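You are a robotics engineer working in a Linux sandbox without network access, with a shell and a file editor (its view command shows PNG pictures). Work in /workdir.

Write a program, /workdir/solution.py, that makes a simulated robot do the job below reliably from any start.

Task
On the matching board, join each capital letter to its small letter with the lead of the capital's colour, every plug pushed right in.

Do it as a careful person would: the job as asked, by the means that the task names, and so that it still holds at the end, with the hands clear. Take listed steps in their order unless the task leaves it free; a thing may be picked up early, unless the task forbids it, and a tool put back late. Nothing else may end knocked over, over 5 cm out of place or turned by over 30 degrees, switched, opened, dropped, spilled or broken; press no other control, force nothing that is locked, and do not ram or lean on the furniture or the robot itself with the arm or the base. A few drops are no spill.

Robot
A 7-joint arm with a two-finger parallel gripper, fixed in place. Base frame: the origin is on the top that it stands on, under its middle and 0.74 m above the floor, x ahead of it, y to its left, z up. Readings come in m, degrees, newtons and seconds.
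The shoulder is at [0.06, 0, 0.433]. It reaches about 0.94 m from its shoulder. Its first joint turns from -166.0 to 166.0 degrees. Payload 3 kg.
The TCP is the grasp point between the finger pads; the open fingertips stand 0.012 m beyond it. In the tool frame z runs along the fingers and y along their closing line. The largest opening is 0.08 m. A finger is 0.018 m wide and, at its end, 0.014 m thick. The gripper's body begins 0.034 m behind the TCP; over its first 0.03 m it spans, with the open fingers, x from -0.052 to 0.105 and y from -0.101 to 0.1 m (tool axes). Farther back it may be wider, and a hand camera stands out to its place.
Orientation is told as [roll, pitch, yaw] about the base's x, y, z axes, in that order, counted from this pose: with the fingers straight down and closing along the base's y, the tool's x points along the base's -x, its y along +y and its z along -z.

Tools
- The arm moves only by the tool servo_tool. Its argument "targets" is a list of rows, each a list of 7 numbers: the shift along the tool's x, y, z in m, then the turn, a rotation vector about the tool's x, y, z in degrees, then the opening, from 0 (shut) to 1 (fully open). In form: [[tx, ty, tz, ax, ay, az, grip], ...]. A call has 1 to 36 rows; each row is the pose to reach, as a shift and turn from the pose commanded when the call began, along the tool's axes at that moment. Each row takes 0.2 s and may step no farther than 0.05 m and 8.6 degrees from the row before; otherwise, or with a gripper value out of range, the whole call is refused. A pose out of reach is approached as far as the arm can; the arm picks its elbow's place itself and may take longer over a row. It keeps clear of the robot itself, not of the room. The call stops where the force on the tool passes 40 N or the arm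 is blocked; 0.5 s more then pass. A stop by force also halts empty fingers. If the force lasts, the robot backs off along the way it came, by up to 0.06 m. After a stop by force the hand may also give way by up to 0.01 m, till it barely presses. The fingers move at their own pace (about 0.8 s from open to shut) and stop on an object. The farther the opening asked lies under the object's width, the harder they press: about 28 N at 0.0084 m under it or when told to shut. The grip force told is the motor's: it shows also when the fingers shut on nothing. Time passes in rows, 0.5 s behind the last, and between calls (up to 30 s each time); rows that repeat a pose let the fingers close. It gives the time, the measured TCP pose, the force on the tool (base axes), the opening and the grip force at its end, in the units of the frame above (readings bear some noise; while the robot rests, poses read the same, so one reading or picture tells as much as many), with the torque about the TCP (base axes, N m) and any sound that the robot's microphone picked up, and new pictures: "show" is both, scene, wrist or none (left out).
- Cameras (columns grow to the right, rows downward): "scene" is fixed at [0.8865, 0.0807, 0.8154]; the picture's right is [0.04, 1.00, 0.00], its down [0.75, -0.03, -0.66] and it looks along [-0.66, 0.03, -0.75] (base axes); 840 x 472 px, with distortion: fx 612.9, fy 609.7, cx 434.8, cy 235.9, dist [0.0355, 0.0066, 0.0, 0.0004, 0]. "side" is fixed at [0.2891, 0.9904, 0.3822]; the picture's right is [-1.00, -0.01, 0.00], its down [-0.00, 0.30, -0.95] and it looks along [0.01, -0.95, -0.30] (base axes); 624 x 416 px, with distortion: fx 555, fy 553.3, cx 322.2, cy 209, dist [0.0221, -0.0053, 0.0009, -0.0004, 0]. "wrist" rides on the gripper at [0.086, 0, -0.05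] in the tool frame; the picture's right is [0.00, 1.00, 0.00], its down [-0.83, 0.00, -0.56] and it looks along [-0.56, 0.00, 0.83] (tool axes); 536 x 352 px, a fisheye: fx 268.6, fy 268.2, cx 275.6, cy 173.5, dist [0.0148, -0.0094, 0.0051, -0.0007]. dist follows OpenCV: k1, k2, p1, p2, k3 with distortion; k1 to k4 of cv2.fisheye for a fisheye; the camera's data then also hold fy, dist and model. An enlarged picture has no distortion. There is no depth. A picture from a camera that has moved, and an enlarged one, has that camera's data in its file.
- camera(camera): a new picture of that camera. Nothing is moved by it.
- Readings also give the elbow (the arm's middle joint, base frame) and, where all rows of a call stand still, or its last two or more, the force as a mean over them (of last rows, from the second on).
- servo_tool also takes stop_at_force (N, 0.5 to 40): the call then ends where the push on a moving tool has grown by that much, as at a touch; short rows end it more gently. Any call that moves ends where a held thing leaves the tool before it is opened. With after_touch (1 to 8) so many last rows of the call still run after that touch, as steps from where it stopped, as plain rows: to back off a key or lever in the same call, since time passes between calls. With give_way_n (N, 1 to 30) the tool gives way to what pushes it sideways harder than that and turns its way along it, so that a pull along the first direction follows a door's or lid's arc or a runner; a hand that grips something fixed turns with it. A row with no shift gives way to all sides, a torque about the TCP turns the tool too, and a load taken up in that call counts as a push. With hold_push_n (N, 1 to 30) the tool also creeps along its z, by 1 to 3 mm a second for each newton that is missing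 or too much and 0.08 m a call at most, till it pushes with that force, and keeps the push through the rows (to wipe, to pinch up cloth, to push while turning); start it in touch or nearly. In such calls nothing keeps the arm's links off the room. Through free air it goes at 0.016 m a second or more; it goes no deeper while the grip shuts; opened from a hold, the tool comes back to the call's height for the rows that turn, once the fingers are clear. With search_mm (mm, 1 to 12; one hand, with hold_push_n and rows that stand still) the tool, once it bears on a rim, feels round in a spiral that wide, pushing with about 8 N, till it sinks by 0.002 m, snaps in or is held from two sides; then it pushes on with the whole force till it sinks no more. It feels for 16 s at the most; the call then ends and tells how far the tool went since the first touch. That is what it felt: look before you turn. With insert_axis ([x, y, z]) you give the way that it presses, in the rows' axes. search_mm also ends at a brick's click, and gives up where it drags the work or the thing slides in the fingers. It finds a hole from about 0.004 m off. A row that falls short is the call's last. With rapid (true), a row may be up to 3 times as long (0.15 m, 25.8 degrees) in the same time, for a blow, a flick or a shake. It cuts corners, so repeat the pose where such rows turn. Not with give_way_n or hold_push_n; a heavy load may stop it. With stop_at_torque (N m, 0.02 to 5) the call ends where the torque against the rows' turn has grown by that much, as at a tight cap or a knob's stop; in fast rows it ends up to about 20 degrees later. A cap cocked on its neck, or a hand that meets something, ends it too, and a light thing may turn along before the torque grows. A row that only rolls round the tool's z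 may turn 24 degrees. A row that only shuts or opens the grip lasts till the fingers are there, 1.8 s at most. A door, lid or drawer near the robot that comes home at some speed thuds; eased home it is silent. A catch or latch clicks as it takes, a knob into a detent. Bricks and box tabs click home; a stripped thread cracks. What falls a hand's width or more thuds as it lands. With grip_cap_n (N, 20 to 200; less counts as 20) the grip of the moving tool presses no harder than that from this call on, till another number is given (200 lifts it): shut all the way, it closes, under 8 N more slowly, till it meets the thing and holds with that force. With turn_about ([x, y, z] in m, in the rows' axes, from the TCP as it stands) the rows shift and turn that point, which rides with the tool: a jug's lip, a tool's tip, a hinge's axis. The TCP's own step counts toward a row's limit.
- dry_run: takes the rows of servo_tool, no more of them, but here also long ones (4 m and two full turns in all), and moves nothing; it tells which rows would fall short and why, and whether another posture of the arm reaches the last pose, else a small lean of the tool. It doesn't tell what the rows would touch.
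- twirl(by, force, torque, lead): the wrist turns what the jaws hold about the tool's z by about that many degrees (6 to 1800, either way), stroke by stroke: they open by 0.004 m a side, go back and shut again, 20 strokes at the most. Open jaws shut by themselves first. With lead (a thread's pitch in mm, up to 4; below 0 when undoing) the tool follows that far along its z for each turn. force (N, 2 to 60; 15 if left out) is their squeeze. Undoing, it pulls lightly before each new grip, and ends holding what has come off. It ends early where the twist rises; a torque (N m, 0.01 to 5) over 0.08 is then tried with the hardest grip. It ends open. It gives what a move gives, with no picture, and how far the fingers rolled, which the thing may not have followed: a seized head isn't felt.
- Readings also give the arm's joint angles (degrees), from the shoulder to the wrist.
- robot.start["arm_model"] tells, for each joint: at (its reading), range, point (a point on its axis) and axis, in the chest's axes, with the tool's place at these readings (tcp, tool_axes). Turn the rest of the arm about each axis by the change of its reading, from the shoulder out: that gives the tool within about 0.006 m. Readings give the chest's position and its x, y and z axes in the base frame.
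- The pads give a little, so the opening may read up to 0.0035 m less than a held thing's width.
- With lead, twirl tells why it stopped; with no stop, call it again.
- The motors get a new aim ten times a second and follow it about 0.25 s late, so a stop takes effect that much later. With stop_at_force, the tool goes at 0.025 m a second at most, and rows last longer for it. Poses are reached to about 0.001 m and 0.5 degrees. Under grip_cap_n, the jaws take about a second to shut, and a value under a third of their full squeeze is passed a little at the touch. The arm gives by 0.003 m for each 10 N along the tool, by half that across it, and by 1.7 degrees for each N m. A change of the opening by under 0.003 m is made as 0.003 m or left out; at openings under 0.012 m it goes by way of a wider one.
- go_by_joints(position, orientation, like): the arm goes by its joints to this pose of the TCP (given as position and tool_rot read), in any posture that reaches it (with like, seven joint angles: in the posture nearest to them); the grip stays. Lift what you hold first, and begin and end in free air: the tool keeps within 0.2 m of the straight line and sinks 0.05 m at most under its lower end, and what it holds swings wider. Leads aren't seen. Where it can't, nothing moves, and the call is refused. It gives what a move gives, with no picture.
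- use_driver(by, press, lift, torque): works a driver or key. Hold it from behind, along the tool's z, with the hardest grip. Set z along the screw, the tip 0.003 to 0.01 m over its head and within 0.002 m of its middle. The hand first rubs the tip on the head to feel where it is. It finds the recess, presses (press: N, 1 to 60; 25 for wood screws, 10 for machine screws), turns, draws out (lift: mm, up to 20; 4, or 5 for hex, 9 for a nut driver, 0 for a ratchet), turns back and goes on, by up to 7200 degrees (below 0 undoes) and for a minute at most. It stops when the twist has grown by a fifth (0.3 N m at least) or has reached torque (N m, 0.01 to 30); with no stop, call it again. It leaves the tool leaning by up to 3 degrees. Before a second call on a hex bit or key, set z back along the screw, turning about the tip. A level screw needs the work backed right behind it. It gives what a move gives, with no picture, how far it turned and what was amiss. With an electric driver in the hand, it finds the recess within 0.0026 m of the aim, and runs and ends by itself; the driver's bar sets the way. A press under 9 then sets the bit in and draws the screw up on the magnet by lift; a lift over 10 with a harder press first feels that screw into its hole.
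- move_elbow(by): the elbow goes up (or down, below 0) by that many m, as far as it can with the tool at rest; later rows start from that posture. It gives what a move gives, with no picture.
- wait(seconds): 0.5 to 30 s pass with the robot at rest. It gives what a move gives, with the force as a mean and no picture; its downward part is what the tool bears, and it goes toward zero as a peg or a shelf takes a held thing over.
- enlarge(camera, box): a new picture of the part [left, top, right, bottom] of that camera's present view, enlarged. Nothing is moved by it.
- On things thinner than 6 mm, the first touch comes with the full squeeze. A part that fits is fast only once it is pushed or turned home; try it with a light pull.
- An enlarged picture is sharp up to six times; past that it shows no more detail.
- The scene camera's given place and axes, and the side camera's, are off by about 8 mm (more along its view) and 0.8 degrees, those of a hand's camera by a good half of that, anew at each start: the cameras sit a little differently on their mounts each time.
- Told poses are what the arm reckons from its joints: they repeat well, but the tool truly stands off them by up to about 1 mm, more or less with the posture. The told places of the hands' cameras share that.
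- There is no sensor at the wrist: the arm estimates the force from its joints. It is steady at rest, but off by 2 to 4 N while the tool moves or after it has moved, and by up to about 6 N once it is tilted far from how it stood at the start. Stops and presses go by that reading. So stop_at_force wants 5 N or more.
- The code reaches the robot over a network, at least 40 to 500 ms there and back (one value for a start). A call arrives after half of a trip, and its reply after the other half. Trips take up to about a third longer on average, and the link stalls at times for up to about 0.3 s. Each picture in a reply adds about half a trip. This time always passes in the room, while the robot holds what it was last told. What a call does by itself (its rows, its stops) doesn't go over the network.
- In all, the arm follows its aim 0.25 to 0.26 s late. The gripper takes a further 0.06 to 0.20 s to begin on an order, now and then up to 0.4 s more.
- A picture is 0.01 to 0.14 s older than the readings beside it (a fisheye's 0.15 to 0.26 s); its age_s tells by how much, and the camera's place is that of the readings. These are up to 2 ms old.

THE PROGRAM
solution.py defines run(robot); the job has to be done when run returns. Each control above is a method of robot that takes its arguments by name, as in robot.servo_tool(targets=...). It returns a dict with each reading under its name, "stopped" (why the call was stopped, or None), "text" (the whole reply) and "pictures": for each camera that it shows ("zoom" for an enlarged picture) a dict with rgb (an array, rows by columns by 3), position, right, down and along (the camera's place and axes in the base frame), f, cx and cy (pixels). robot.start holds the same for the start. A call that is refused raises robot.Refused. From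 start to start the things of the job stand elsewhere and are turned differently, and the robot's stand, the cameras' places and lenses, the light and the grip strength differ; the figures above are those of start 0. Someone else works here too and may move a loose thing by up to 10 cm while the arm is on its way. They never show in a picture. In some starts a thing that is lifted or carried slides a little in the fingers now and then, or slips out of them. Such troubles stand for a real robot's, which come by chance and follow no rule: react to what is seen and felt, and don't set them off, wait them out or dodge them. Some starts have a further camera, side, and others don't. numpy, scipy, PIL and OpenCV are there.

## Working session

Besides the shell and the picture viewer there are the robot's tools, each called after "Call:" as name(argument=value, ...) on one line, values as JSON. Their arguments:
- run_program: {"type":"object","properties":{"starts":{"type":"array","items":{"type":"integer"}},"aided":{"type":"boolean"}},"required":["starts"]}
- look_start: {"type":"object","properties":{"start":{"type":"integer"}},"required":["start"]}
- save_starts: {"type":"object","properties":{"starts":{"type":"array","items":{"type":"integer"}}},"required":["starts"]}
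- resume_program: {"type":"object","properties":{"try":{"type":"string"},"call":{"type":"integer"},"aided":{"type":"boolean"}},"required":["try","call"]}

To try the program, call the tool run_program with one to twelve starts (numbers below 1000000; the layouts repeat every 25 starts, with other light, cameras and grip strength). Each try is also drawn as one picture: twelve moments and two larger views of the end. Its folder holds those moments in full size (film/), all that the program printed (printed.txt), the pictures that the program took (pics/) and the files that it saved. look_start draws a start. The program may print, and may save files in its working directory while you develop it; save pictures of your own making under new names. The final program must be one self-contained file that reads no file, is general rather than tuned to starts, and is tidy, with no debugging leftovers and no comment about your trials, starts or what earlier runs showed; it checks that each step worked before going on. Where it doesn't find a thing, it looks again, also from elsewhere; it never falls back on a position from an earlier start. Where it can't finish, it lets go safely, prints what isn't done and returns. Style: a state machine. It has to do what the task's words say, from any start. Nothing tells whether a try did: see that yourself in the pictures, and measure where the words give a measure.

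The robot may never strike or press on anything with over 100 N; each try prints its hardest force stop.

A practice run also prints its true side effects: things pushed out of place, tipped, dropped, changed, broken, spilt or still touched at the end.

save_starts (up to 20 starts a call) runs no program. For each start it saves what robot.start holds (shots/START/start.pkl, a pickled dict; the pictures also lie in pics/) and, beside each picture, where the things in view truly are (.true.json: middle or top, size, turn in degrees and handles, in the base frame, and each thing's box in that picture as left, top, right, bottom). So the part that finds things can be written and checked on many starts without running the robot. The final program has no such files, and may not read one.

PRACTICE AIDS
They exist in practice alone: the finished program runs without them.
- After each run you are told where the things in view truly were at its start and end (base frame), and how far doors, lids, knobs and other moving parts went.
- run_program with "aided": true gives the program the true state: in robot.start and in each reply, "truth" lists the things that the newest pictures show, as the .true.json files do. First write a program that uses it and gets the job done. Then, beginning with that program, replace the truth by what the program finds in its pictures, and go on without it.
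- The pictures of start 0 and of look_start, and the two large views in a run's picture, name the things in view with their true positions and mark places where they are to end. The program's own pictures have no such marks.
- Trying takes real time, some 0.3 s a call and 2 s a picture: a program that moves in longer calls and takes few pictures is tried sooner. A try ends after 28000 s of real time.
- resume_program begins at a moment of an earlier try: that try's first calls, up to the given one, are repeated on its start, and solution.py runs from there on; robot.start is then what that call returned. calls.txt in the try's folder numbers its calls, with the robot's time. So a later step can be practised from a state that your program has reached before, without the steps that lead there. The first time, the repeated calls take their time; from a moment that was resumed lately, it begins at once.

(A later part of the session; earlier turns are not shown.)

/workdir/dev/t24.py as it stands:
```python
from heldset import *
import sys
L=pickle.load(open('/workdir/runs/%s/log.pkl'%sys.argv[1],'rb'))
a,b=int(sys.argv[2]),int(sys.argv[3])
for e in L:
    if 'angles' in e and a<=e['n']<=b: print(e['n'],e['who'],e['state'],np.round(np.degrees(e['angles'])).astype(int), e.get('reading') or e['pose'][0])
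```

Call:
run_program(starts=[50,51,59,60,61,64,65,71,72,55,70,53], aided=true)

```text
start 50: the program ran to its end; ended at 1179 s after 677 calls; force stops 0; side effects: none; picture: runs/033_start50/film.png
truly, at the start (base frame, m): pink lead middle [0.193, -0.039, 0.004]; pink plug middle [0.275, -0.122, 0.006], turned 33.0 degrees; pink plug middle [0.24, -0.144, 0.007], turned 30.0 degrees; yellow lead middle [0.33, -0.099, 0.004]; yellow plug middle [0.372, -0.207, 0.006], turned 9.0 degrees; yellow plug middle [0.331, -0.214, 0.007], turned 7.0 degrees; green lead middle [0.514, -0.084, 0.004]; green plug middle [0.496, -0.199, 0.006], turned -21.0 degrees; green plug middle [0.457, -0.184, 0.007], turned -23.0 degrees; blue lead middle [0.51, 0.348, 0.004]; blue plug middle [0.404, 0.396, 0.006], turned -126.0 degrees; blue plug middle [0.428, 0.429, 0.007], turned -128.0 degrees
truly, at the end (base frame, m): pink lead middle [0.332, 0.046, 0.093]; pink plug middle [0.326, 0.06, 0.052], turned 142.0 degrees; pink plug middle [0.364, 0.133, 0.052], turned -102.0 degrees; yellow lead middle [0.277, 0.204, 0.1]; yellow plug middle [0.316, 0.126, 0.053], turned 142.0 degrees; yellow plug middle [0.343, 0.263, 0.052], turned 119.0 degrees; green lead middle [0.314, 0.168, 0.125]; green plug middle [0.306, 0.191, 0.052], turned 139.0 degrees; green plug middle [0.374, 0.068, 0.053], turned -41.0 degrees; blue lead middle [0.318, 0.288, 0.095]; blue plug middle [0.354, 0.198, 0.052], turned -107.0 degrees; blue plug middle [0.296, 0.256, 0.052], turned 137.0 degrees; matching board middle [0.333, 0.161, 0.02], turned 99.0 degrees
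real 1724 t1179 home [0, 1, 2, 3, 4, 5, 6, 7] seek0:2 seek5:3

start 51: the program ran to its end; ended at 1163 s after 653 calls; force stops 0; side effects: none; picture: runs/033_start51/film.png
truly, at the start (base frame, m): pink lead middle [0.218, -0.094, 0.004]; pink plug middle [0.296, -0.181, 0.006], turned 31.0 degrees; pink plug middle [0.26, -0.202, 0.007], turned 28.0 degrees; yellow lead middle [0.361, -0.153, 0.004]; yellow plug middle [0.366, -0.269, 0.006], turned -9.0 degrees; yellow plug middle [0.325, -0.262, 0.007], turned -12.0 degrees; green lead middle [0.469, -0.13, 0.004]; green plug middle [0.478, -0.246, 0.006], turned -7.0 degrees; green plug middle [0.437, -0.241, 0.007], turned -9.0 degrees; blue lead middle [0.526, 0.396, 0.003]; blue plug middle [0.423, 0.343, 0.006], turned -73.0 degrees; blue plug middle [0.412, 0.382, 0.006], turned -75.0 degrees
truly, at the end (base frame, m): pink lead middle [0.285, 0.161, 0.08]; pink plug middle [0.263, 0.095, 0.052], turned 102.0 degrees; pink plug middle [0.313, 0.159, 0.052], turned -79.0 degrees; yellow lead middle [0.233, 0.237, 0.071]; yellow plug middle [0.316, 0.292, 0.052], turned -109.0 degrees; yellow plug middle [0.264, 0.161, 0.052], turned 134.0 degrees; green lead middle [0.231, 0.14, 0.066]; green plug middle [0.311, 0.094, 0.052], turned -100.0 degrees; green plug middle [0.266, 0.227, 0.052], turned 131.0 degrees; blue lead middle [0.286, 0.32, 0.092]; blue plug middle [0.314, 0.226, 0.052], turned -120.0 degrees; blue plug middle [0.268, 0.293, 0.052], turned 135.0 degrees; matching board middle [0.287, 0.193, 0.02], turned 89.0 degrees
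real 1759 t1163 home [0, 1, 2, 3, 4, 5, 6, 7] seek0:2 seek1:2

start 59: the program ran to its end; ended at 788 s after 425 calls; force stops 2, the hardest at 164 N; side effects: none; picture: runs/033_start59/film.png
truly, at the start (base frame, m): pink lead middle [0.219, -0.515, 0.004]; pink plug middle [0.255, -0.626, 0.006], turned 6.0 degrees; pink plug middle [0.213, -0.63, 0.007], turned 3.0 degrees; yellow lead middle [0.299, -0.532, 0.004]; yellow plug middle [0.353, -0.635, 0.006], turned 16.0 degrees; yellow plug middle [0.313, -0.646, 0.007], turned 13.0 degrees; green lead middle [0.444, -0.543, 0.004]; green plug middle [0.471, -0.656, 0.006], turned 2.0 degrees; green plug middle [0.43, -0.657, 0.007], turned 0.0 degrees; blue lead middle [0.356, 0.091, 0.004]; blue plug middle [0.265, 0.018, 0.006], turned -62.0 degrees; blue plug middle [0.246, 0.055, 0.007], turned -65.0 degrees; matching board middle [0.284, -0.25, 0.02], turned 80.0 degrees
truly, at the end (base frame, m): pink lead middle [0.142, -0.321, 0.043]; pink plug middle [0.021, -0.413, 0.006], turned 126.0 degrees; pink plug middle [0.245, -0.344, 0.052], turned 109.0 degrees; yellow lead middle [-0.031, -0.415, 0.007]; yellow plug middle [-0.094, -0.58, 0.006], turned -26.0 degrees; yellow plug middle [-0.071, -0.251, 0.006], turned -17.0 degrees; green lead middle [0.168, -0.195, 0.031]; green plug middle [0.268, -0.214, 0.052], turned 124.0 degrees; green plug middle [0.051, -0.311, 0.006], turned -51.0 degrees; blue lead middle [0.276, -0.074, 0.036]; blue plug middle [0.41, 0.019, 0.006], turned -57.0 degrees; blue plug middle [0.279, -0.149, 0.052], turned 109.0 degrees
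LIMIT
real 956 t787 home [0, 2, 3] seek1:6

start 60: the program ran to its end; ended at 1196 s after 596 calls; force stops 0; side effects: none; picture: runs/033_start60/film.png
truly, at the start (base frame, m): pink lead middle [0.219, -0.341, 0.003]; pink plug middle [0.211, -0.457, 0.006], turned -15.0 degrees; pink plug middle [0.172, -0.448, 0.006], turned -15.0 degrees; yellow lead middle [0.321, -0.509, 0.004]; yellow plug middle [0.275, -0.615, 0.006], turned -38.0 degrees; yellow plug middle [0.241, -0.592, 0.006], turned -35.0 degrees; green lead middle [0.38, -0.433, 0.004]; green plug middle [0.445, -0.53, 0.006], turned 22.0 degrees; green plug middle [0.408, -0.546, 0.006], turned 23.0 degrees; blue lead middle [0.387, -0.027, 0.004]; blue plug middle [0.276, 0.01, 0.006], turned -120.0 degrees; blue plug middle [0.297, 0.046, 0.007], turned -123.0 degrees; matching board middle [0.292, -0.212, 0.021], turned 86.0 degrees
truly, at the end (base frame, m): pink lead middle [0.237, -0.279, 0.109]; pink plug middle [0.316, -0.29, 0.052], turned -74.0 degrees; pink plug middle [0.258, -0.348, 0.052], turned -152.0 degrees; yellow lead middle [0.27, -0.19, 0.085]; yellow plug middle [0.337, -0.16, 0.053], turned -104.0 degrees; yellow plug middle [0.268, -0.282, 0.052], turned 159.0 degrees; green lead middle [0.231, -0.282, 0.081]; green plug middle [0.306, -0.355, 0.052], turned -180.0 degrees; green plug middle [0.279, -0.217, 0.052], turned 159.0 degrees; blue lead middle [0.245, -0.186, 0.116]; blue plug middle [0.326, -0.225, 0.052], turned 170.0 degrees; blue plug middle [0.289, -0.152, 0.052], turned 122.0 degrees; matching board middle [0.295, -0.253, 0.02], turned 81.0 degrees
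real 1737 t1195 home [0, 1, 2, 3, 4, 5, 6, 7] seek0:2 seek4:2

start 61: the program ran to its end; ended at 1547 s after 827 calls; force stops 2, the hardest at 48 N; side effects: lead green is still touched; picture: runs/033_start61/film.png
truly, at the start (base frame, m): pink lead middle [0.156, -0.092, 0.004]; pink plug middle [0.213, -0.194, 0.006], turned 17.0 degrees; pink plug middle [0.173, -0.206, 0.007], turned 15.0 degrees; yellow lead middle [0.302, -0.088, 0.003]; yellow plug middle [0.318, -0.203, 0.006], turned -4.0 degrees; yellow plug middle [0.277, -0.2, 0.007], turned -6.0 degrees; green lead middle [0.367, -0.085, 0.005]; green plug middle [0.418, -0.189, 0.006], turned 14.0 degrees; green plug middle [0.379, -0.199, 0.006], turned 14.0 degrees; blue lead middle [0.357, 0.439, 0.004]; blue plug middle [0.241, 0.427, 0.006], turned -96.0 degrees; blue plug middle [0.245, 0.468, 0.007], turned -98.0 degrees
truly, at the end (base frame, m): pink lead middle [0.273, 0.102, 0.09]; pink plug middle [0.292, 0.185, 0.052], turned -19.0 degrees; pink plug middle [0.244, 0.119, 0.052], turned -116.0 degrees; yellow lead middle [0.223, 0.268, 0.088]; yellow plug middle [0.244, 0.185, 0.052], turned 96.0 degrees; yellow plug middle [0.293, 0.317, 0.052], turned 127.0 degrees; green lead middle [0.207, 0.2, 0.097]; green plug middle [0.245, 0.251, 0.052], turned 144.0 degrees; green plug middle [0.292, 0.119, 0.052], turned 68.0 degrees; blue lead middle [0.262, 0.345, 0.093]; blue plug middle [0.293, 0.251, 0.052], turned -117.0 degrees; blue plug middle [0.245, 0.317, 0.052], turned 134.0 degrees; matching board middle [0.267, 0.218, 0.02], turned 89.0 degrees
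real 2324 t1547 home [0, 1, 2, 3, 4, 5, 6, 7] seek2:3 seek1:2 seek0:2 seek5:2

start 64: the program ran to its end; ended at 1618 s after 848 calls; force stops 0; side effects: none; picture: runs/033_start64/film.png
truly, at the start (base frame, m): pink lead middle [0.229, -0.041, 0.004]; pink plug middle [0.215, -0.157, 0.006], turned -18.0 degrees; pink plug middle [0.176, -0.143, 0.007], turned -21.0 degrees; yellow lead middle [0.329, -0.102, 0.004]; yellow plug middle [0.305, -0.216, 0.006], turned -24.0 degrees; yellow plug middle [0.267, -0.199, 0.007], turned -26.0 degrees; green lead middle [0.447, -0.075, 0.004]; green plug middle [0.436, -0.191, 0.006], turned -17.0 degrees; green plug middle [0.397, -0.179, 0.007], turned -19.0 degrees; blue lead middle [0.396, 0.421, 0.004]; blue plug middle [0.28, 0.412, 0.006], turned -97.0 degrees; blue plug middle [0.285, 0.453, 0.007], turned -100.0 degrees
truly, at the end (base frame, m): pink lead middle [0.353, 0.171, 0.071]; pink plug middle [0.323, 0.108, 0.052], turned -75.0 degrees; pink plug middle [0.334, 0.188, 0.052], turned 35.0 degrees; yellow lead middle [0.233, 0.224, 0.094]; yellow plug middle [0.292, 0.166, 0.052], turned 153.0 degrees; yellow plug middle [0.272, 0.305, 0.052], turned 140.0 degrees; green lead middle [0.254, 0.148, 0.097]; green plug middle [0.261, 0.224, 0.052], turned 160.0 degrees; green plug middle [0.365, 0.13, 0.052], turned 177.0 degrees; blue lead middle [0.238, 0.32, 0.093]; blue plug middle [0.303, 0.247, 0.052], turned -88.0 degrees; blue plug middle [0.229, 0.282, 0.052], turned 155.0 degrees; matching board middle [0.296, 0.205, 0.02], turned 118.0 degrees
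real 2604 t1618 home [0, 1, 2, 3, 4, 5, 6, 7] seek0:3 seek5:2 seek4:3

start 65: the program ran to its end; ended at 1219 s after 602 calls; force stops 0; side effects: none; picture: runs/033_start65/film.png
truly, at the start (base frame, m): pink lead middle [0.179, -0.097, 0.004]; pink plug middle [0.247, -0.192, 0.006], turned 24.0 degrees; pink plug middle [0.209, -0.209, 0.007], turned 21.0 degrees; yellow lead middle [0.309, -0.051, 0.004]; yellow plug middle [0.327, -0.166, 0.006], turned -3.0 degrees; yellow plug middle [0.285, -0.163, 0.007], turned -6.0 degrees; green lead middle [0.501, -0.072, -0.001]; green plug middle [0.457, -0.178, 0.006], turned -34.0 degrees; green plug middle [0.423, -0.157, 0.006], turned -34.0 degrees; blue lead middle [0.328, 0.496, 0.004]; blue plug middle [0.244, 0.415, 0.006], turned -57.0 degrees; blue plug middle [0.222, 0.45, 0.007], turned -60.0 degrees; matching board middle [0.27, 0.217, 0.02], turned 90.0 degrees
truly, at the end (base frame, m): pink lead middle [0.257, 0.102, 0.098]; pink plug middle [0.322, 0.181, 0.052], turned -50.0 degrees; pink plug middle [0.285, 0.108, 0.052], turned 168.0 degrees; yellow lead middle [0.237, 0.271, 0.101]; yellow plug middle [0.301, 0.312, 0.052], turned -168.0 degrees; yellow plug middle [0.274, 0.173, 0.052], turned 138.0 degrees; green lead middle [0.243, 0.153, 0.091]; green plug middle [0.332, 0.116, 0.052], turned -103.0 degrees; green plug middle [0.264, 0.238, 0.052], turned -176.0 degrees; blue lead middle [0.259, 0.33, 0.107]; blue plug middle [0.311, 0.247, 0.052], turned -138.0 degrees; blue plug middle [0.253, 0.304, 0.052], turned 140.0 degrees; matching board middle [0.291, 0.21, 0.02], turned 99.0 degrees
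real 1745 t1219 home [0, 1, 2, 3, 4, 5, 6, 7] seek0:2

start 71: the program ran to its end; ended at 1165 s after 555 calls; force stops 1, the hardest at 43 N; side effects: none; picture: runs/033_start71/film.png
truly, at the start (base frame, m): pink lead middle [0.125, -0.5, 0.004]; pink plug middle [0.203, -0.587, 0.006], turned 30.0 degrees; pink plug middle [0.167, -0.608, 0.007], turned 27.0 degrees; yellow lead middle [0.328, -0.442, 0.004]; yellow plug middle [0.326, -0.558, 0.006], turned -12.0 degrees; yellow plug middle [0.286, -0.549, 0.007], turned -15.0 degrees; green lead middle [0.475, -0.444, 0.004]; green plug middle [0.451, -0.558, 0.006], turned -23.0 degrees; green plug middle [0.413, -0.542, 0.007], turned -26.0 degrees; blue lead middle [0.309, 0.061, 0.004]; blue plug middle [0.196, 0.034, 0.006], turned -88.0 degrees; blue plug middle [0.195, 0.075, 0.007], turned -90.0 degrees
truly, at the end (base frame, m): pink lead middle [0.28, -0.167, 0.081]; pink plug middle [0.301, -0.196, 0.052], turned -108.0 degrees; pink plug middle [0.24, -0.249, 0.052], turned 116.0 degrees; yellow lead middle [0.254, -0.095, 0.077]; yellow plug middle [0.331, -0.068, 0.052], turned -92.0 degrees; yellow plug middle [0.255, -0.185, 0.052], turned 113.0 degrees; green lead middle [0.296, -0.137, 0.1]; green plug middle [0.286, -0.26, 0.052], turned 174.0 degrees; green plug middle [0.269, -0.121, 0.052], turned 109.0 degrees; blue lead middle [0.234, -0.111, 0.094]; blue plug middle [0.316, -0.132, 0.052], turned -126.0 degrees; blue plug middle [0.284, -0.057, 0.052], turned 121.0 degrees; matching board middle [0.283, -0.158, 0.02], turned 77.0 degrees
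real 1711 t1165 home [0, 1, 2, 3, 4, 5, 6, 7]

start 72: the program ran to its end; ended at 1130 s after 566 calls; force stops 0; side effects: none; picture: runs/033_start72/film.png
truly, at the start (base frame, m): pink lead middle [0.158, -0.452, 0.004]; pink plug middle [0.247, -0.528, 0.006], turned 34.0 degrees; pink plug middle [0.212, -0.554, 0.006], turned 35.0 degrees; yellow lead middle [0.248, -0.503, 0.004]; yellow plug middle [0.288, -0.611, 0.006], turned 12.0 degrees; yellow plug middle [0.249, -0.62, 0.006], turned 12.0 degrees; green lead middle [0.337, -0.477, 0.004]; green plug middle [0.363, -0.59, 0.006], turned 2.0 degrees; green plug middle [0.322, -0.591, 0.007], turned -1.0 degrees; blue lead middle [0.344, 0.124, 0.004]; blue plug middle [0.243, 0.066, 0.006], turned -71.0 degrees; blue plug middle [0.23, 0.105, 0.007], turned -74.0 degrees
truly, at the end (base frame, m): pink lead middle [0.304, -0.202, 0.079]; pink plug middle [0.316, -0.226, 0.052], turned -110.0 degrees; pink plug middle [0.254, -0.278, 0.052], turned 136.0 degrees; yellow lead middle [0.263, -0.131, 0.081]; yellow plug middle [0.269, -0.214, 0.052], turned 150.0 degrees; yellow plug middle [0.347, -0.097, 0.052], turned 127.0 degrees; green lead middle [0.235, -0.189, 0.091]; green plug middle [0.285, -0.15, 0.052], turned 120.0 degrees; green plug middle [0.3, -0.29, 0.052], turned -38.0 degrees; blue lead middle [0.25, -0.113, 0.098]; blue plug middle [0.3, -0.086, 0.052], turned 115.0 degrees; blue plug middle [0.331, -0.161, 0.052], turned 92.0 degrees; matching board middle [0.298, -0.187, 0.02], turned 76.0 degrees
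real 1572 t1130 home [0, 1, 2, 3, 4, 5, 6, 7] seek0:2

start 55: the program ran to its end; ended at 1203 s after 639 calls; force stops 0; side effects: none; picture: runs/033_start55/film.png
truly, at the start (base frame, m): pink lead middle [0.25, -0.042, 0.004]; pink plug middle [0.203, -0.148, 0.006], turned -36.0 degrees; pink plug middle [0.17, -0.125, 0.006], turned -36.0 degrees; yellow lead middle [0.246, -0.051, 0.006]; yellow plug middle [0.286, -0.159, 0.006], turned 10.0 degrees; yellow plug middle [0.246, -0.166, 0.006], turned 10.0 degrees; green lead middle [0.466, -0.068, 0.004]; green plug middle [0.454, -0.184, 0.006], turned -17.0 degrees; green plug middle [0.415, -0.171, 0.007], turned -20.0 degrees; blue lead middle [0.327, 0.375, 0.003]; blue plug middle [0.216, 0.413, 0.006], turned -121.0 degrees; blue plug middle [0.238, 0.449, 0.007], turned -123.0 degrees; matching board middle [0.243, 0.209, 0.021], turned 104.0 degrees
truly, at the end (base frame, m): pink lead middle [0.276, 0.1, 0.075]; pink plug middle [0.25, 0.101, 0.052], turned -178.0 degrees; pink plug middle [0.291, 0.172, 0.052], turned -19.0 degrees; yellow lead middle [0.298, 0.082, 0.057]; yellow plug middle [0.422, -0.029, 0.009], turned 142.0 degrees; yellow plug middle [0.243, 0.167, 0.052], turned -49.0 degrees; green lead middle [0.212, 0.175, 0.115]; green plug middle [0.236, 0.232, 0.052], turned 146.0 degrees; green plug middle [0.298, 0.106, 0.052], turned -1.0 degrees; blue lead middle [0.213, 0.222, 0.098]; blue plug middle [0.284, 0.237, 0.052], turned 177.0 degrees; blue plug middle [0.229, 0.298, 0.052], turned 144.0 degrees; matching board middle [0.262, 0.202, 0.02], turned 96.0 degrees
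LIMIT
real 1602 t1203 home [0, 1, 2, 3, 4, 5, 6] seek3:2 seek1:2 seek7:6

start 70: the program ran to its end; ended at 1163 s after 641 calls; force stops 0; side effects: none; picture: runs/033_start70/film.png
truly, at the start (base frame, m): pink lead middle [0.235, 0.066, 0.004]; pink plug middle [0.22, -0.049, 0.006], turned -17.0 degrees; pink plug middle [0.182, -0.038, 0.006], turned -20.0 degrees; yellow lead middle [0.308, -0.012, 0.003]; yellow plug middle [0.321, -0.127, 0.006], turned -5.0 degrees; yellow plug middle [0.28, -0.123, 0.007], turned -8.0 degrees; green lead middle [0.374, -0.026, 0.005]; green plug middle [0.397, -0.14, 0.006], turned 0.0 degrees; green plug middle [0.357, -0.14, 0.006], turned -1.0 degrees; blue lead middle [0.31, 0.454, 0.003]; blue plug middle [0.194, 0.458, 0.006], turned -104.0 degrees; blue plug middle [0.204, 0.499, 0.006], turned -107.0 degrees; matching board middle [0.255, 0.267, 0.021], turned 104.0 degrees
truly, at the end (base frame, m): pink lead middle [0.259, 0.087, 0.043]; pink plug middle [0.259, 0.165, 0.052], turned -134.0 degrees; pink plug middle [0.361, -0.008, 0.006], turned 60.0 degrees; yellow lead middle [0.161, -0.274, 0.011]; yellow plug middle [0.325, -0.287, 0.006], turned -166.0 degrees; yellow plug middle [-0.013, -0.29, 0.006], turned -138.0 degrees; green lead middle [0.171, 0.397, 0.041]; green plug middle [0.226, 0.293, 0.052], turned 96.0 degrees; green plug middle [0.01, 0.442, 0.006], turned -109.0 degrees; blue lead middle [0.151, 0.447, 0.03]; blue plug middle [0.209, 0.357, 0.052], turned 146.0 degrees; blue plug middle [0.032, 0.566, 0.006], turned -154.0 degrees
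LIMIT
real 1557 t1163 home [0, 2, 3] seek3:2 seek2:2 seek0:2 seek1:6

start 53: the program ran to its end; ended at 406 s after 225 calls; force stops 0; side effects: none; picture: runs/033_start53/film.png
truly, at the start (base frame, m): pink lead middle [0.172, 0.017, 0.003]; pink plug middle [0.219, -0.088, 0.006], turned 14.0 degrees; pink plug middle [0.181, -0.101, 0.006], turned 14.0 degrees; yellow lead middle [0.253, -0.098, 0.007]; yellow plug middle [0.317, -0.194, 0.006], turned 23.0 degrees; yellow plug middle [0.28, -0.21, 0.006], turned 23.0 degrees; green lead middle [0.348, -0.088, 0.004]; green plug middle [0.428, -0.172, 0.006], turned 32.0 degrees; green plug middle [0.393, -0.194, 0.007], turned 30.0 degrees; blue lead middle [0.347, 0.44, 0.004]; blue plug middle [0.236, 0.472, 0.006], turned -118.0 degrees; blue plug middle [0.255, 0.509, 0.007], turned -120.0 degrees; matching board middle [0.247, 0.219, 0.021], turned 78.0 degrees
truly, at the end (base frame, m): pink lead middle [0.172, 0.017, 0.003]; pink plug middle [0.219, -0.088, 0.006], turned 14.0 degrees; pink plug middle [0.181, -0.101, 0.006], turned 14.0 degrees; yellow lead middle [0.253, -0.098, 0.007]; yellow plug middle [0.317, -0.194, 0.006], turned 23.0 degrees; yellow plug middle [0.28, -0.21, 0.006], turned 23.0 degrees; green lead middle [0.192, 0.368, 0.059]; green plug middle [0.232, 0.256, 0.053], turned 124.0 degrees; green plug middle [0.053, 0.439, 0.006], turned -122.0 degrees; blue lead middle [0.181, 0.401, 0.037]; blue plug middle [0.143, 0.561, 0.006], turned 19.0 degrees; blue plug middle [0.246, 0.321, 0.052], turned 117.0 degrees; matching board middle [0.247, 0.219, 0.021], turned 78.0 degrees
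LIMIT
real 449 t406 home [2, 3] seek0:6
```

```bash
cd /workdir/dev; ./brief.sh 033_start59 033_start53 033_start70 033_start55 | cut -c1-900
```

```text
== 033_start59
{board [ 0.2849 -0.2511  0.0402] 79.8 table [-0.2   -0.665  0.56   0.395]} 
#26 t40 blue>D: n2 g0.0/l50 a46.5 [#51 LIFT] az47 T0 a44.8 a42.5 <snap> st-0.25 
#85 t146 green>C: n2 g0.4/l47 a47.4 [#110 LIFT] az-163 T0 a44.5 a46.3 [#131 WITHDRAW] a46.3 <snap> st-0.25 
#150 t264 pink>A: n2 g1.4/l50 a50.4 [#174 LIFT] az-169 T0 a49.2 a48.7 <snap> st-0.25 
#206 t372 yellow>B: n2 g1.5/l50 a49.5 [#228 LIFT] az-109 [#231 RELAY] [ 0.18 -0.569 0.015] yaw 20 [#238 LET_GO] [#239 BACK_OFF] 
#245 t455 yellow>B: n1 g0.7/l50 a50.6 [#268 LIFT] az-109 [#274 RELAY] [ 0.04 -0.57 0.015] yaw 0 [#281 LET_GO] [#282 BACK_OFF] 
#290 t541 yellow>B: n1 g0.0/l28/NONE [#305 BACK_OFF] 
#313 t581 yellow>B: n1 g2.1/l50 a52.2 [#338 LIFT] az-109 [#343 RELAY] [-0.065 -0.466 0.015] yaw -20 [#348 LET_GO] [#349 BACK_OFF] 
#357 t667 yellow>B: n1 g0.0/l50 a55.9 [#382 LIFT] az-109 [#387 RELAY] [-0.071 -0.26 0.014] yaw -100 [#394 LET_GO] [#395 BACK_OFF] 
#406 t758 yellow>B: !!#413 STOP 4: the force on the tool passed its limit at 113 N (the [-0. JUMP !!#418 STOP 3: the force on the tool passed its limit at 164 N (the [-0. n1 {LIMIT} {real 956 t787 home [0, 2, 3] seek1:6}
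== 033_start53
{board [0.2491 0.2181 0.0408] 77.8 table [-0.195 -0.405  0.515  0.645]} 
#31 t48 blue>D: n2 g0.0/l50 a47.3 [#52 LIFT] az126 T0 a45.5 a44.4 <snap> st-0.5 
#79 t149 green>C: n2 g0.1/l50 a50.5 [#106 LIFT] az138 T0 a48.2 a48.2 <snap> st-0.5 
#142 t271 pink>A: n2 
#156 t294 pink>A: n2 
#170 t317 pink>A: n2 
#187 t344 pink>A: n2 
#201 t366 pink>A: n2 
#215 t389 pink>A: n2 {LIMIT} {real 449 t406 home [2, 3] seek0:6}
== 033_start70
{board [0.2579 0.2675 0.0411] 104.1 table [-0.2   -0.36   0.51   0.645]} 
#31 t45 blue>D: n2 g3.9/l-15 a-0.3 [#56 LIFT] [#62 RELAY] [0.074 0.575 0.018] yaw -0 [#69 LET_GO] [#70 BACK_OFF] 
#79 t129 blue>D: n1 g0.5/l50 a48.6 [#104 LIFT] az134 T0 a47.4 a46.8 <snap> st-0.25 
#135 t223 green>C: n2 g0.0/l50 a50.3 [#163 LIFT] az158 T5 a41.2 a37.7 [#181 RELAY] [0.419 0.045 0.017] yaw -100 [#192 LET_GO] [#193 BACK_OFF] 
#200 t350 green>C: n1 g0.0/l50 a50.0 [#223 LIFT] az158 T0 a45.4 a48.8 <snap> st-0.5 
#254 t447 pink>A: n2 g2.6/l50 a49.0 [#277 LIFT] az-52 T0 a30.6 [#290 RELAY] [ 0.351 -0.225 0.017] yaw 80 [#297 LET_GO] [#298 BACK_OFF] 
#306 t548 pink>A: n1 g0.0/l50 a59.1 [#330 LIFT] az-55 T0 a59.1 a59.6 <snap> st-0.25 
#362 t646 yellow>B: n2 g6.7/l0 a-0.5 [#388 LIFT] [#394 RELAY] [ 0.11 -0.266 0.014] yaw -0 [#400 LET_GO] [#401 BACK_OFF] 
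#411 t740 yellow>B: n1 g0.0/l50 a52.7 [#436 LIFT] az146 T20 a37.2 [#451 RELAY] [-0.029 -0.265 0.018] yaw -0 [#462 LET_GO] [#463 BACK_OFF] 
#474 t861 yellow>B: n1 g0.1/l50 a46.0 [#500 LIFT] az146 [#506 RELAY] [-0.03 -0.264 0.015] yaw 0 [#512 LET_GO] [#513 BACK_OFF] 
#525 t955 yellow>B: n1 g0.3/l50 a67.2 [#554 LIFT] [#559 RELAY] [-0.03 -0.265 0.015] yaw -0 [#566 LET_GO] [#567 BACK_OFF] 
#579 t1054 yellow>B: n1 g0.0/l50 a48.0 [#606 LIFT] az146 [#611 RELAY] [-0.03 -0.265 0.016] yaw 0 [#618 LET_GO] [#619 BACK_OFF] 
#631 t1149 yellow>B: n1 {LIMIT} {real 1557 t1163 home [0, 2, 3] seek3:2 seek2:2 seek0:2 seek1:6}
== 033_start55
{board [0.2445 0.2081 0.0405] 103.5 table [-0.2  -0.42  0.52  0.65]} 
#30 t46 blue>D: n2 g3.8/l0 a15.7 [#53 LIFT] [#59 RELAY] [0.11 0.515 0.015] yaw -0 [#66 LET_GO] [#67 BACK_OFF] 
#75 t133 blue>D: n1 g0.0/l50 a49.8 [#99 LIFT] az129 T0 a50.4 a50.4 <snap> st-1.0 
#129 t236 pink>A: n2 g1.6/l50 a50.3 [#155 LIFT] az-66 T0 a50.9 a50.3 <snap> st0.25 
#187 t345 green>C: n2 g0.0/l50 a48.9 [#210 LIFT] az105 T0 a47.8 a48.9 <snap> st-0.25 
#244 t453 yellow>B: n2 g6.4/l20 a17.7 [#269 LIFT] [#274 RELAY] [ 0.38 -0.29 0.015] yaw -180 [#283 LET_GO] [#284 BACK_OFF] 
#293 t555 yellow>B: n1 g0.8/l50 a48.9 [#316 LIFT] az-84 T0 a47.8 a50.1 <snap> st0.0 
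#348 t666 yellow>b: n1 
#360 t683 yellow>b: n0 n0 
#380 t714 yellow>b: n1 
#391 t732 yellow>b: n1 
#402 t748 green>c: n0 n0 n1 g1.2/l44 a44.5 [#444 LIFT] T0 a52.5 a44.5 <snap> st-0.25 
#477 t887 pink>a: n1 g0.4/l47 a42.2 [#503 LIFT] T0 a41.1 a41.1 <snap> st0.0 
#534 t1000 blue>d: n1 g1.3/l44 a44.0 [#560 LIFT] T0 a42.9 a44.0 <snap> st-0.5 
#590 t1106 yellow>b: n1 g4.2/l-30 a-11.3 [#615 LIFT] [#619 RELAY] [ 0.419 -0.031 0.014] yaw -228 [#625 LET_GO] [#626 BACK_OFF] 
#633 t1194 yellow>b: n1 {LIMIT} {real 1602 t1203 home [0, 1, 2, 3, 4, 5, 6] seek3:2 seek1:2 seek7:6}
```

```bash
cd /workdir/dev; tail -14 ../runs/033_start59/trace.txt | cut -c1-220; sed -n 405,420p ../runs/033_start59/calls.txt; python3 t24.py 033_start59 395 425; ls -la --time-style=full-iso ../runs/033_start*/trace.txt | awk '{print $7,$9}' | cut -c1-8,19-
```

```text
#387 t721 carry 
     trail az-109 c0.5
#387 t721 relay 
     laid [-0.071 -0.26   0.014] yaw -100
#394 t740 let_go 
#395 t742 back_off 
     under y<p
#406 t758 seek yellow>B
     #413 STOP 4: the force on the tool passed its limit at 113 N (the [-0.1348, -0.2964, 0.1896] F [3.8, 0.6, -1.2]
     #415 JUMP [0.2042, -0.3945, 0.3598] F [2.2, -0.2, -1.6]
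     #418 STOP 3: the force on the tool passed its limit at 164 N (the [-0.1343, -0.2977, 0.2645] F [3.0, -0.2, -1.3]
     near (y [-0.093 -0.58   0.005] az-116 dip2) +0
LIMIT
real 956 t787 home [0, 2, 3] seek1:6
405 758.5 s enlarge
406 758.8 s enlarge
407 760.8 s move_elbow
408 763.5 s servo_tool
409 766.1 s servo_tool
410 767.1 s move_elbow
411 768.6 s servo_tool
412 768.7 s enlarge
413 770.4 s servo_tool
414 772.6 s servo_tool
415 774.4 s go_by_joints
416 777.2 s servo_tool
417 778.2 s move_elbow
418 779.5 s servo_tool
419 780.4 s move_elbow
420 782.9 s servo_tool
395 state back_off [-95  47 -13 131   4  53 -12] [-0.0711 -0.2599  0.0145]
396 state overlook [-92  36 -17 134   2  61 -12] [-0.0741 -0.2789  0.0906]
405 overlook overlook [-46  -9  15 127  -5  95 -13] [0.3686, -0.213, 0.43]
406 overlook overlook [-46  -9  15 127  -5  95 -13] [0.3686, -0.213, 0.43]
406 state choose [-46  -9  15 127  -5  95 -13] [ 0.3684 -0.2137  0.4304]
406 state seek [-46  -9  15 127  -5  95 -13] [ 0.3684 -0.2137  0.4304]
412 look_closely seek [-89  13 -20 142  10  60   0] [-0.0469, -0.327, 0.1898]
423 look_closely seek [-92  29 -18 116  10  50 -12] [-0.1287, -0.5133, 0.1931]
425 look_closely seek [-85  32 -15 109  12  54  -3] [-0.0336, -0.5691, 0.1931]
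04:05:11 ../runs/033_start50/trace.txt
04:05:35 ../runs/033_start51/trace.txt
03:43:45 ../runs/033_start53/trace.txt
04:02:57 ../runs/033_start55/trace.txt
03:52:38 ../runs/033_start59/trace.txt
04:05:39 ../runs/033_start60/trace.txt
04:15:13 ../runs/033_start61/trace.txt
04:20:05 ../runs/033_start64/trace.txt
04:05:21 ../runs/033_start65/trace.txt
04:02:36 ../runs/033_start70/trace.txt
04:04:59 ../runs/033_start71/trace.txt
04:02:40 ../runs/033_start72/trace.txt
```

View /workdir/runs/033_start59/film.png

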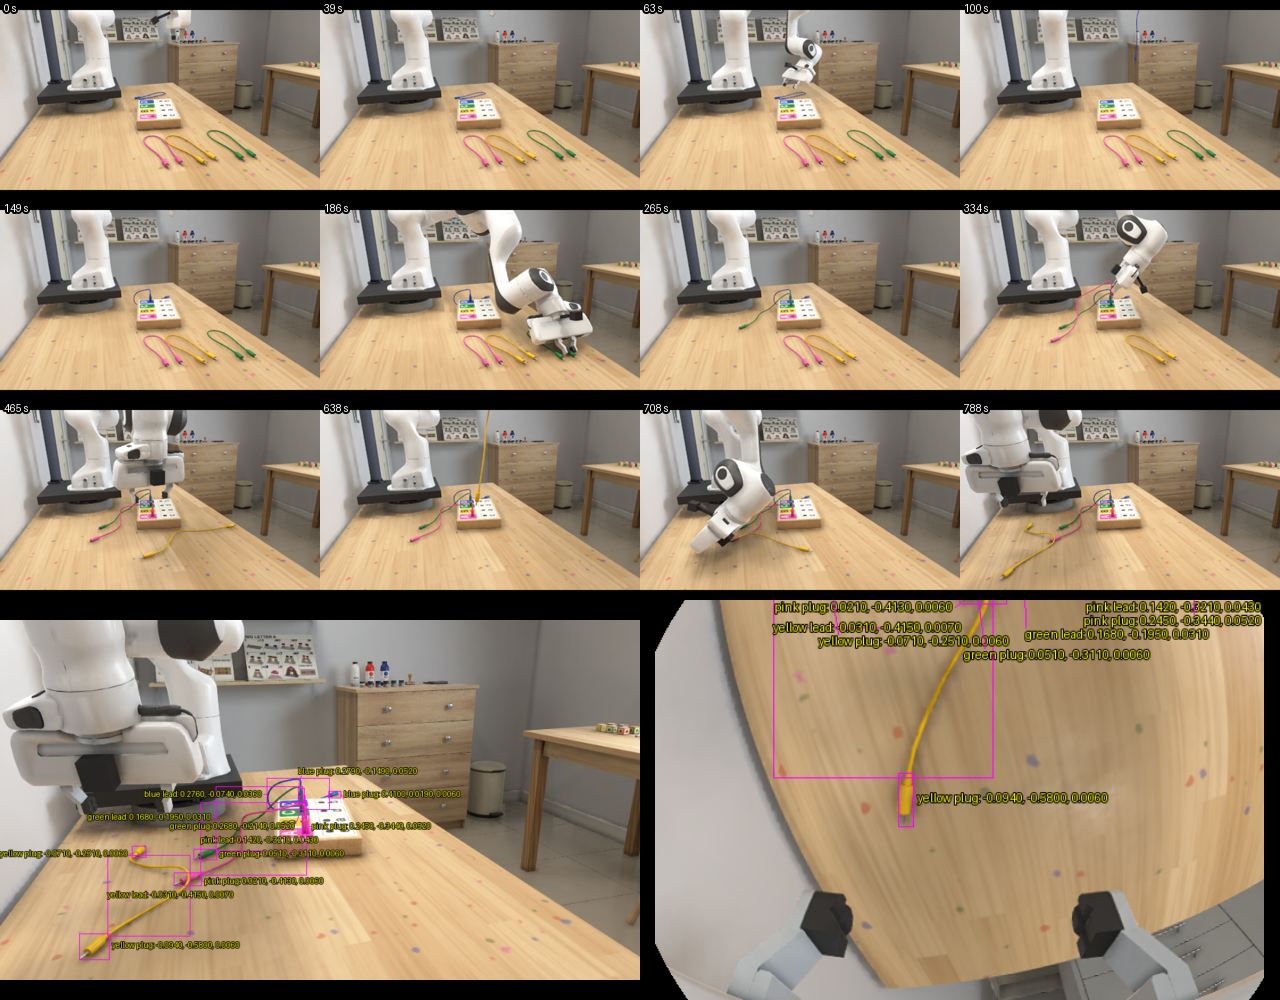

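```bash
cd /workdir/dev; ./brief.sh 033_start61 033_start71 033_start64 033_start50 | cut -c1-700; grep -h "passed its limit" ../runs/033_start{61,71}/trace.txt | cut -c1-200
```

```text
== 033_start61
{board [0.2322 0.2204 0.0398] 74.5 table [-0.2  -0.41  0.54  0.65]} 
#29 t45 blue>D: n2 g0.4/l50 a44.9 [#52 LIFT] az129 T0 a44.9 a44.3 <snap> st-0.25 
#85 t147 green>C: n2 g0.0/l50 a43.4 [#111 LIFT] az135 T0 a41.1 a39.4 [#131 RELAY] [ 0.42 -0.03 0.015] yaw 80 [#138 LET_GO] [#139 BACK_OFF] 
#145 t271 green>C: n1 g0.0/l50 a40.8 [#167 LIFT] [#170 RELAY] [0.422 0.135 0.015] yaw -80 [#177 LET_GO] [#178 BACK_OFF] 
#185 t349 green>C: n1 g0.0/l50 a48.7 [#209 LIFT] az135 T0 a42.4 a43.0 <snap> st-0.5 
#242 t455 yellow>B: n2 g0.1/l50 a50.4 [#269 LIFT] az132 T10 a44.6 [#287 RELAY] [ 0.421 -0.065 0.015] yaw 80 [#294 LET_GO] [#295 BACK_OFF] 
#302 t574 pink>A: n2 g4.2/l-30 a-32.7(unseen) [#331 LIFT] [#336 RELAY] [ 0.075 -0.316 0.028] yaw -0 [#343 LET_GO] [#344 BACK_OFF] 
#356 t675 pink>A: n1 g0.0/l50 a48.6 [#383 LIFT] az-60 T5 a48.6 a50.3 st3.0 [#407 PRESS] !!#412 STOP 8: the force on the tool passed its limit at 42 N (the  [0.1 st3.0 [#415 RAKE] st3.25 [#422 RAKE] st3.25 [#429 PRESS] <snap> st-0.25 
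#446 t834 yellow>B: n1 g0.0/l50 a51.8 [#471 LIFT] az132 T0 a42.6 a42.6 <snap> st-0.5 
#506 t941 yellow>b: n0 n1 g0.0/l50 a48.9 [#539 LIFT] T0 a43.8 a42.1 <snap> st-0.25 
#571 t1065 pink>a: n1 g4.2/l-30 a-29.9(unseen) [#597 LIFT] [#600 RELAY] [0.424 0.023 0.015] yaw -204 [#604 LET_GO] [#605 BACK_OFF] 
#612 t1151 pink>a: n1 g1.6/l47 a60.0 [#634 LIFT] T0 a60.6 a62.8 <snap> st-0.5 
#664 t1253 green>c: n0 n1 g0.0/l50 a49.4 [#695 LIFT] T0 a47.7 a48.3 st5.5 [#719 PRESS] <snap> !!#721 STOP 10: the force on the tool passed its limit at 48 N (the hear st-0.5 
#732 t1375 blue>d: n1 g0.2/l50 a49.2 [#757 LIFT] T0 a49.2 a48.6 <snap> st-0.5 [#787 INSPECT] st-1.25 st-0.5 st7.0 st3.75 st-0.75 st-0.75 st-0.5 st-1.0 st-1.25 st-1.0 [#805 TIDY] {pull (4, array([ 0.065,  0.   , -0.   ])) gaps [ 65.  64. -22. 119.] board [0.2326 0.2198] 75} [#826 TIDY] {pull None gaps [118.  51. -14. 137.] board [0.2695 0.2167] 89} [#826 FINISH] {real 2324 t1547 home [0, 1, 2, 3, 4, 5, 6, 7] seek2:3 seek1:2 seek0:2 seek5:2}
== 033_start71
{board [ 0.2857 -0.1571  0.0398] 76.9 table [-0.2   -0.65   0.525  0.46 ]} 
#31 t55 blue>D: n2 g2.0/l50 a49.9 [#58 LIFT] az71 T0 a49.9 a49.4 <snap> st0.0 
#93 t178 pink>A: n2 g0.8/l50 a46.5 [#119 LIFT] az-169 T0 a48.8 a47.1 <snap> st-0.25 
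#154 t310 yellow>B: n2 g0.1/l50 a44.3 [#177 LIFT] az-112 T0 a44.3 a44.3 <snap> st-0.75 
#210 t430 green>C: n2 g0.2/l50 a45.1 [#232 LIFT] az89 T0 a44.5 a45.7 <snap> st-0.5 
#264 t547 green>c: n1 g0.3/l50 a49.8 [#288 LIFT] T0 a50.9 a50.4 <snap> st-0.75 
#320 t673 yellow>b: n1 g1.5/l38 a37.2 [#347 LIFT] T0 a40.6 a36.6 <snap> st0.0 
#377 t794 pink>a: n1 g0.0/l50 a50.7 [#403 LIFT] T0 a50.7 a49.5 st5.25 [#426 PRESS] !!#430 STOP 10: the force on the tool passed its limit at 43 N (the [0.3 st5.25 [#433 RAKE] st5.25 [#440 RAKE] st5.25 [#447 PRESS] <snap> st-0.25 
#461 t968 blue>d: n0 n1 g0.4/l47 a47.8 [#494 LIFT] T0 a46.7 {cord at [0.002  0.0046] [0.3947 0.9188]} [#509 SWEEP] a46.7 a46.7 <snap> st-0.25 [#538 INSPECT] st-2.0 st5.0 st-2.0 st1.5 st1.0 st-0.75 st0.25 st-0.25 stNone [#554 TIDY] [#554 FINISH] {real 1711 t1165 home [0, 1, 2, 3, 4, 5, 6, 7]}
== 033_start64
{board [0.2673 0.2111 0.0399] 113.9 table [-0.2   -0.415  0.51   0.65 ]} 
#28 t43 blue>D: n2 g0.3/l50 a46.0 [#50 LIFT] az135 T0 a45.4 a46.0 <snap> st-0.25 
#81 t144 green>C: n2 g0.0/l50 a47.0 [#107 LIFT] az114 T0 a44.7 a48.2 st8.0 [#135 PRESS] <snap> st-0.25 
#150 t269 pink>A: n2 g5.1/l-30 a-20.1 [#175 LIFT] SHORT#177 [#177 RELAY] [ 0.11 -0.285 0.016] yaw 0 [#184 LET_GO] [#185 BACK_OFF] 
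#195 t360 pink>A: n1 g0.0/l50 a46.5 [#221 LIFT] az-51 T0 a45.4 a45.4 [#241 WITHDRAW] a44.8 [#247 WITHDRAW] a44.8 [#253 WITHDRAW] a44.8 [#259 WITHDRAW] a44.2 [#265 WITHDRAW] a44.8 [#267 RELAY] [ 0.275 -0.32 0.016] yaw -180 [#280 LET_GO] [#281 BACK_OFF] 
#292 t544 yellow>B: n2 g0.0/l50 a50.2 [#316 LIFT] az-66 T0 a46.7 a46.7 <snap> st-0.25 
#349 t651 pink>A: n1 g0.0/l50 a48.8 [#381 LIFT] az-87 T0 a41.9 a41.4 <snap> st0.0 
#413 t766 pink>a: n1 g4.2/l-30 a-10.4 [#437 LIFT] [#440 RELAY] [ 0.419 -0.119 0.019] yaw -240 [#444 LET_GO] [#445 BACK_OFF] 
#453 t851 pink>a: n1 g1.7/l47 a46.3 [#479 LIFT] T0 a48.0 a46.3 [#502 WITHDRAW] a46.9 [#508 WITHDRAW] a46.9 <snap> st0.25 
#527 t1003 yellow>b: n1 g0.2/l47 a45.8 [#552 LIFT] T0 a44.1 a43.5 <snap> st-0.75 
#582 t1112 green>c: n0 n0 n1 g0.9/l38 a37.7 [#624 LIFT] T0 a30.2 [#634 RELAY] [0.036 0.408 0.017] yaw -42 [#643 LET_GO] [#644 BACK_OFF] 
#652 t1254 green>c: n1 g0.0/l50/NONE [#666 BACK_OFF] 
#673 t1292 green>c: n1 g2.0/l47 a46.3 [#700 LIFT] T0 a40.0 a37.7 st1.0 [#726 PRESS] <snap> st-0.5 
#742 t1426 blue>d: n0 n1 g0.4/l50 a49.6 [#775 LIFT] T0 a46.2 a46.2 <snap> st-0.25 [#807 INSPECT] st-0.25 st0.75 st5.0 st7.75 st0.25 st-0.5 st-0.75 st-0.25 st-1.25 st0.0 [#825 TIDY] {pull (5, array([ 0.035,  0.   , -0.   ])) gaps [ 99.  -6.  -4. 105.] board [0.2674 0.2106] 114} [#847 TIDY] [#847 FINISH] {real 2604 t1618 home [0, 1, 2, 3, 4, 5, 6, 7] seek0:3 seek5:2 seek4:3}
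== 033_start50
{board [0.3336 0.1629 0.0406] 98.1 table [-0.2   -0.455  0.56   0.655]} 
#30 t42 blue>D: n2 g0.2/l50 a43.3 [#51 LIFT] az116 T0 a41.6 a43.3 [#68 WITHDRAW] a43.9 <snap> st-0.5 
#84 t141 green>C: n2 g0.0/l50 a46.9 [#111 LIFT] az98 T0 a40.6 a40.6 <snap> st-0.5 
#144 t246 pink>A: n2 g4.2/l-30 a-32.3(unseen) [#170 LIFT] [#176 RELAY] [ 0.145 -0.29 0.017] yaw 0 [#182 LET_GO] [#183 BACK_OFF] 
#194 t339 yellow>B: n2 g0.0/l50 a46.8 [#220 LIFT] az-82 T0 a46.8 a46.2 st5.25 [#246 PRESS] <snap> st-0.25 
#261 t451 pink>A: n1 g0.9/l47 a46.1 [#287 LIFT] az-97 T0 a50.7 a49.5 st5.5 [#312 PRESS] <snap> st-0.25 
#329 t572 pink>a: n1 g5.1/l35 {ENTANGLED} [#360 LET_GO] [#361 BACK_OFF] 
#368 t633 pink>a: n1 g3.3/l44 a57.1 [#396 LIFT] [#401 RELAY] [ 0.269 -0.2 0.015] yaw 78 [#406 LET_GO] [#407 BACK_OFF] 
#416 t722 pink>a: n1 g0.0/l50 a48.8 [#440 LIFT] T0 a47.1 a46.0 <snap> st0.0 
#471 t820 yellow>b: n1 g1.0/l47 a45.0 [#493 LIFT] T0 a42.1 a41.6 st2.5 [#515 PRESS] <snap> st0.0 
#529 t928 green>c: n0 n1 g1.1/l47 a44.0 [#565 LIFT] T0 a49.7 a46.3 st5.5 [#589 PRESS] <snap> st-0.5 
#603 t1057 blue>d: n1 g0.4/l47 a46.7 [#627 LIFT] T0 a47.8 a46.7 <snap> st-0.25 [#658 INSPECT] st-2.0 st-1.0 st4.5 st5.75 st-0.5 st-2.0 st1.25 st-1.75 st-2.0 stNone [#676 TIDY] [#676 FINISH] {real 1724 t1179 home [0, 1, 2, 3, 4, 5, 6, 7] seek0:2 seek5:3}
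     #412 STOP 8: the force on the tool passed its limit at 42 N (the  [0.1832, 0.1312, 0.0865] F [0.3, 2.2, 3.6]
     #721 STOP 10: the force on the tool passed its limit at 48 N (the heard snap [0.2307, 0.1182, 0.0831] F [1.2, 2.0, -0.4]
     #430 STOP 10: the force on the tool passed its limit at 43 N (the [0.305, -0.1961, 0.0888] F [-1.0, 0.3, 3.7]
```

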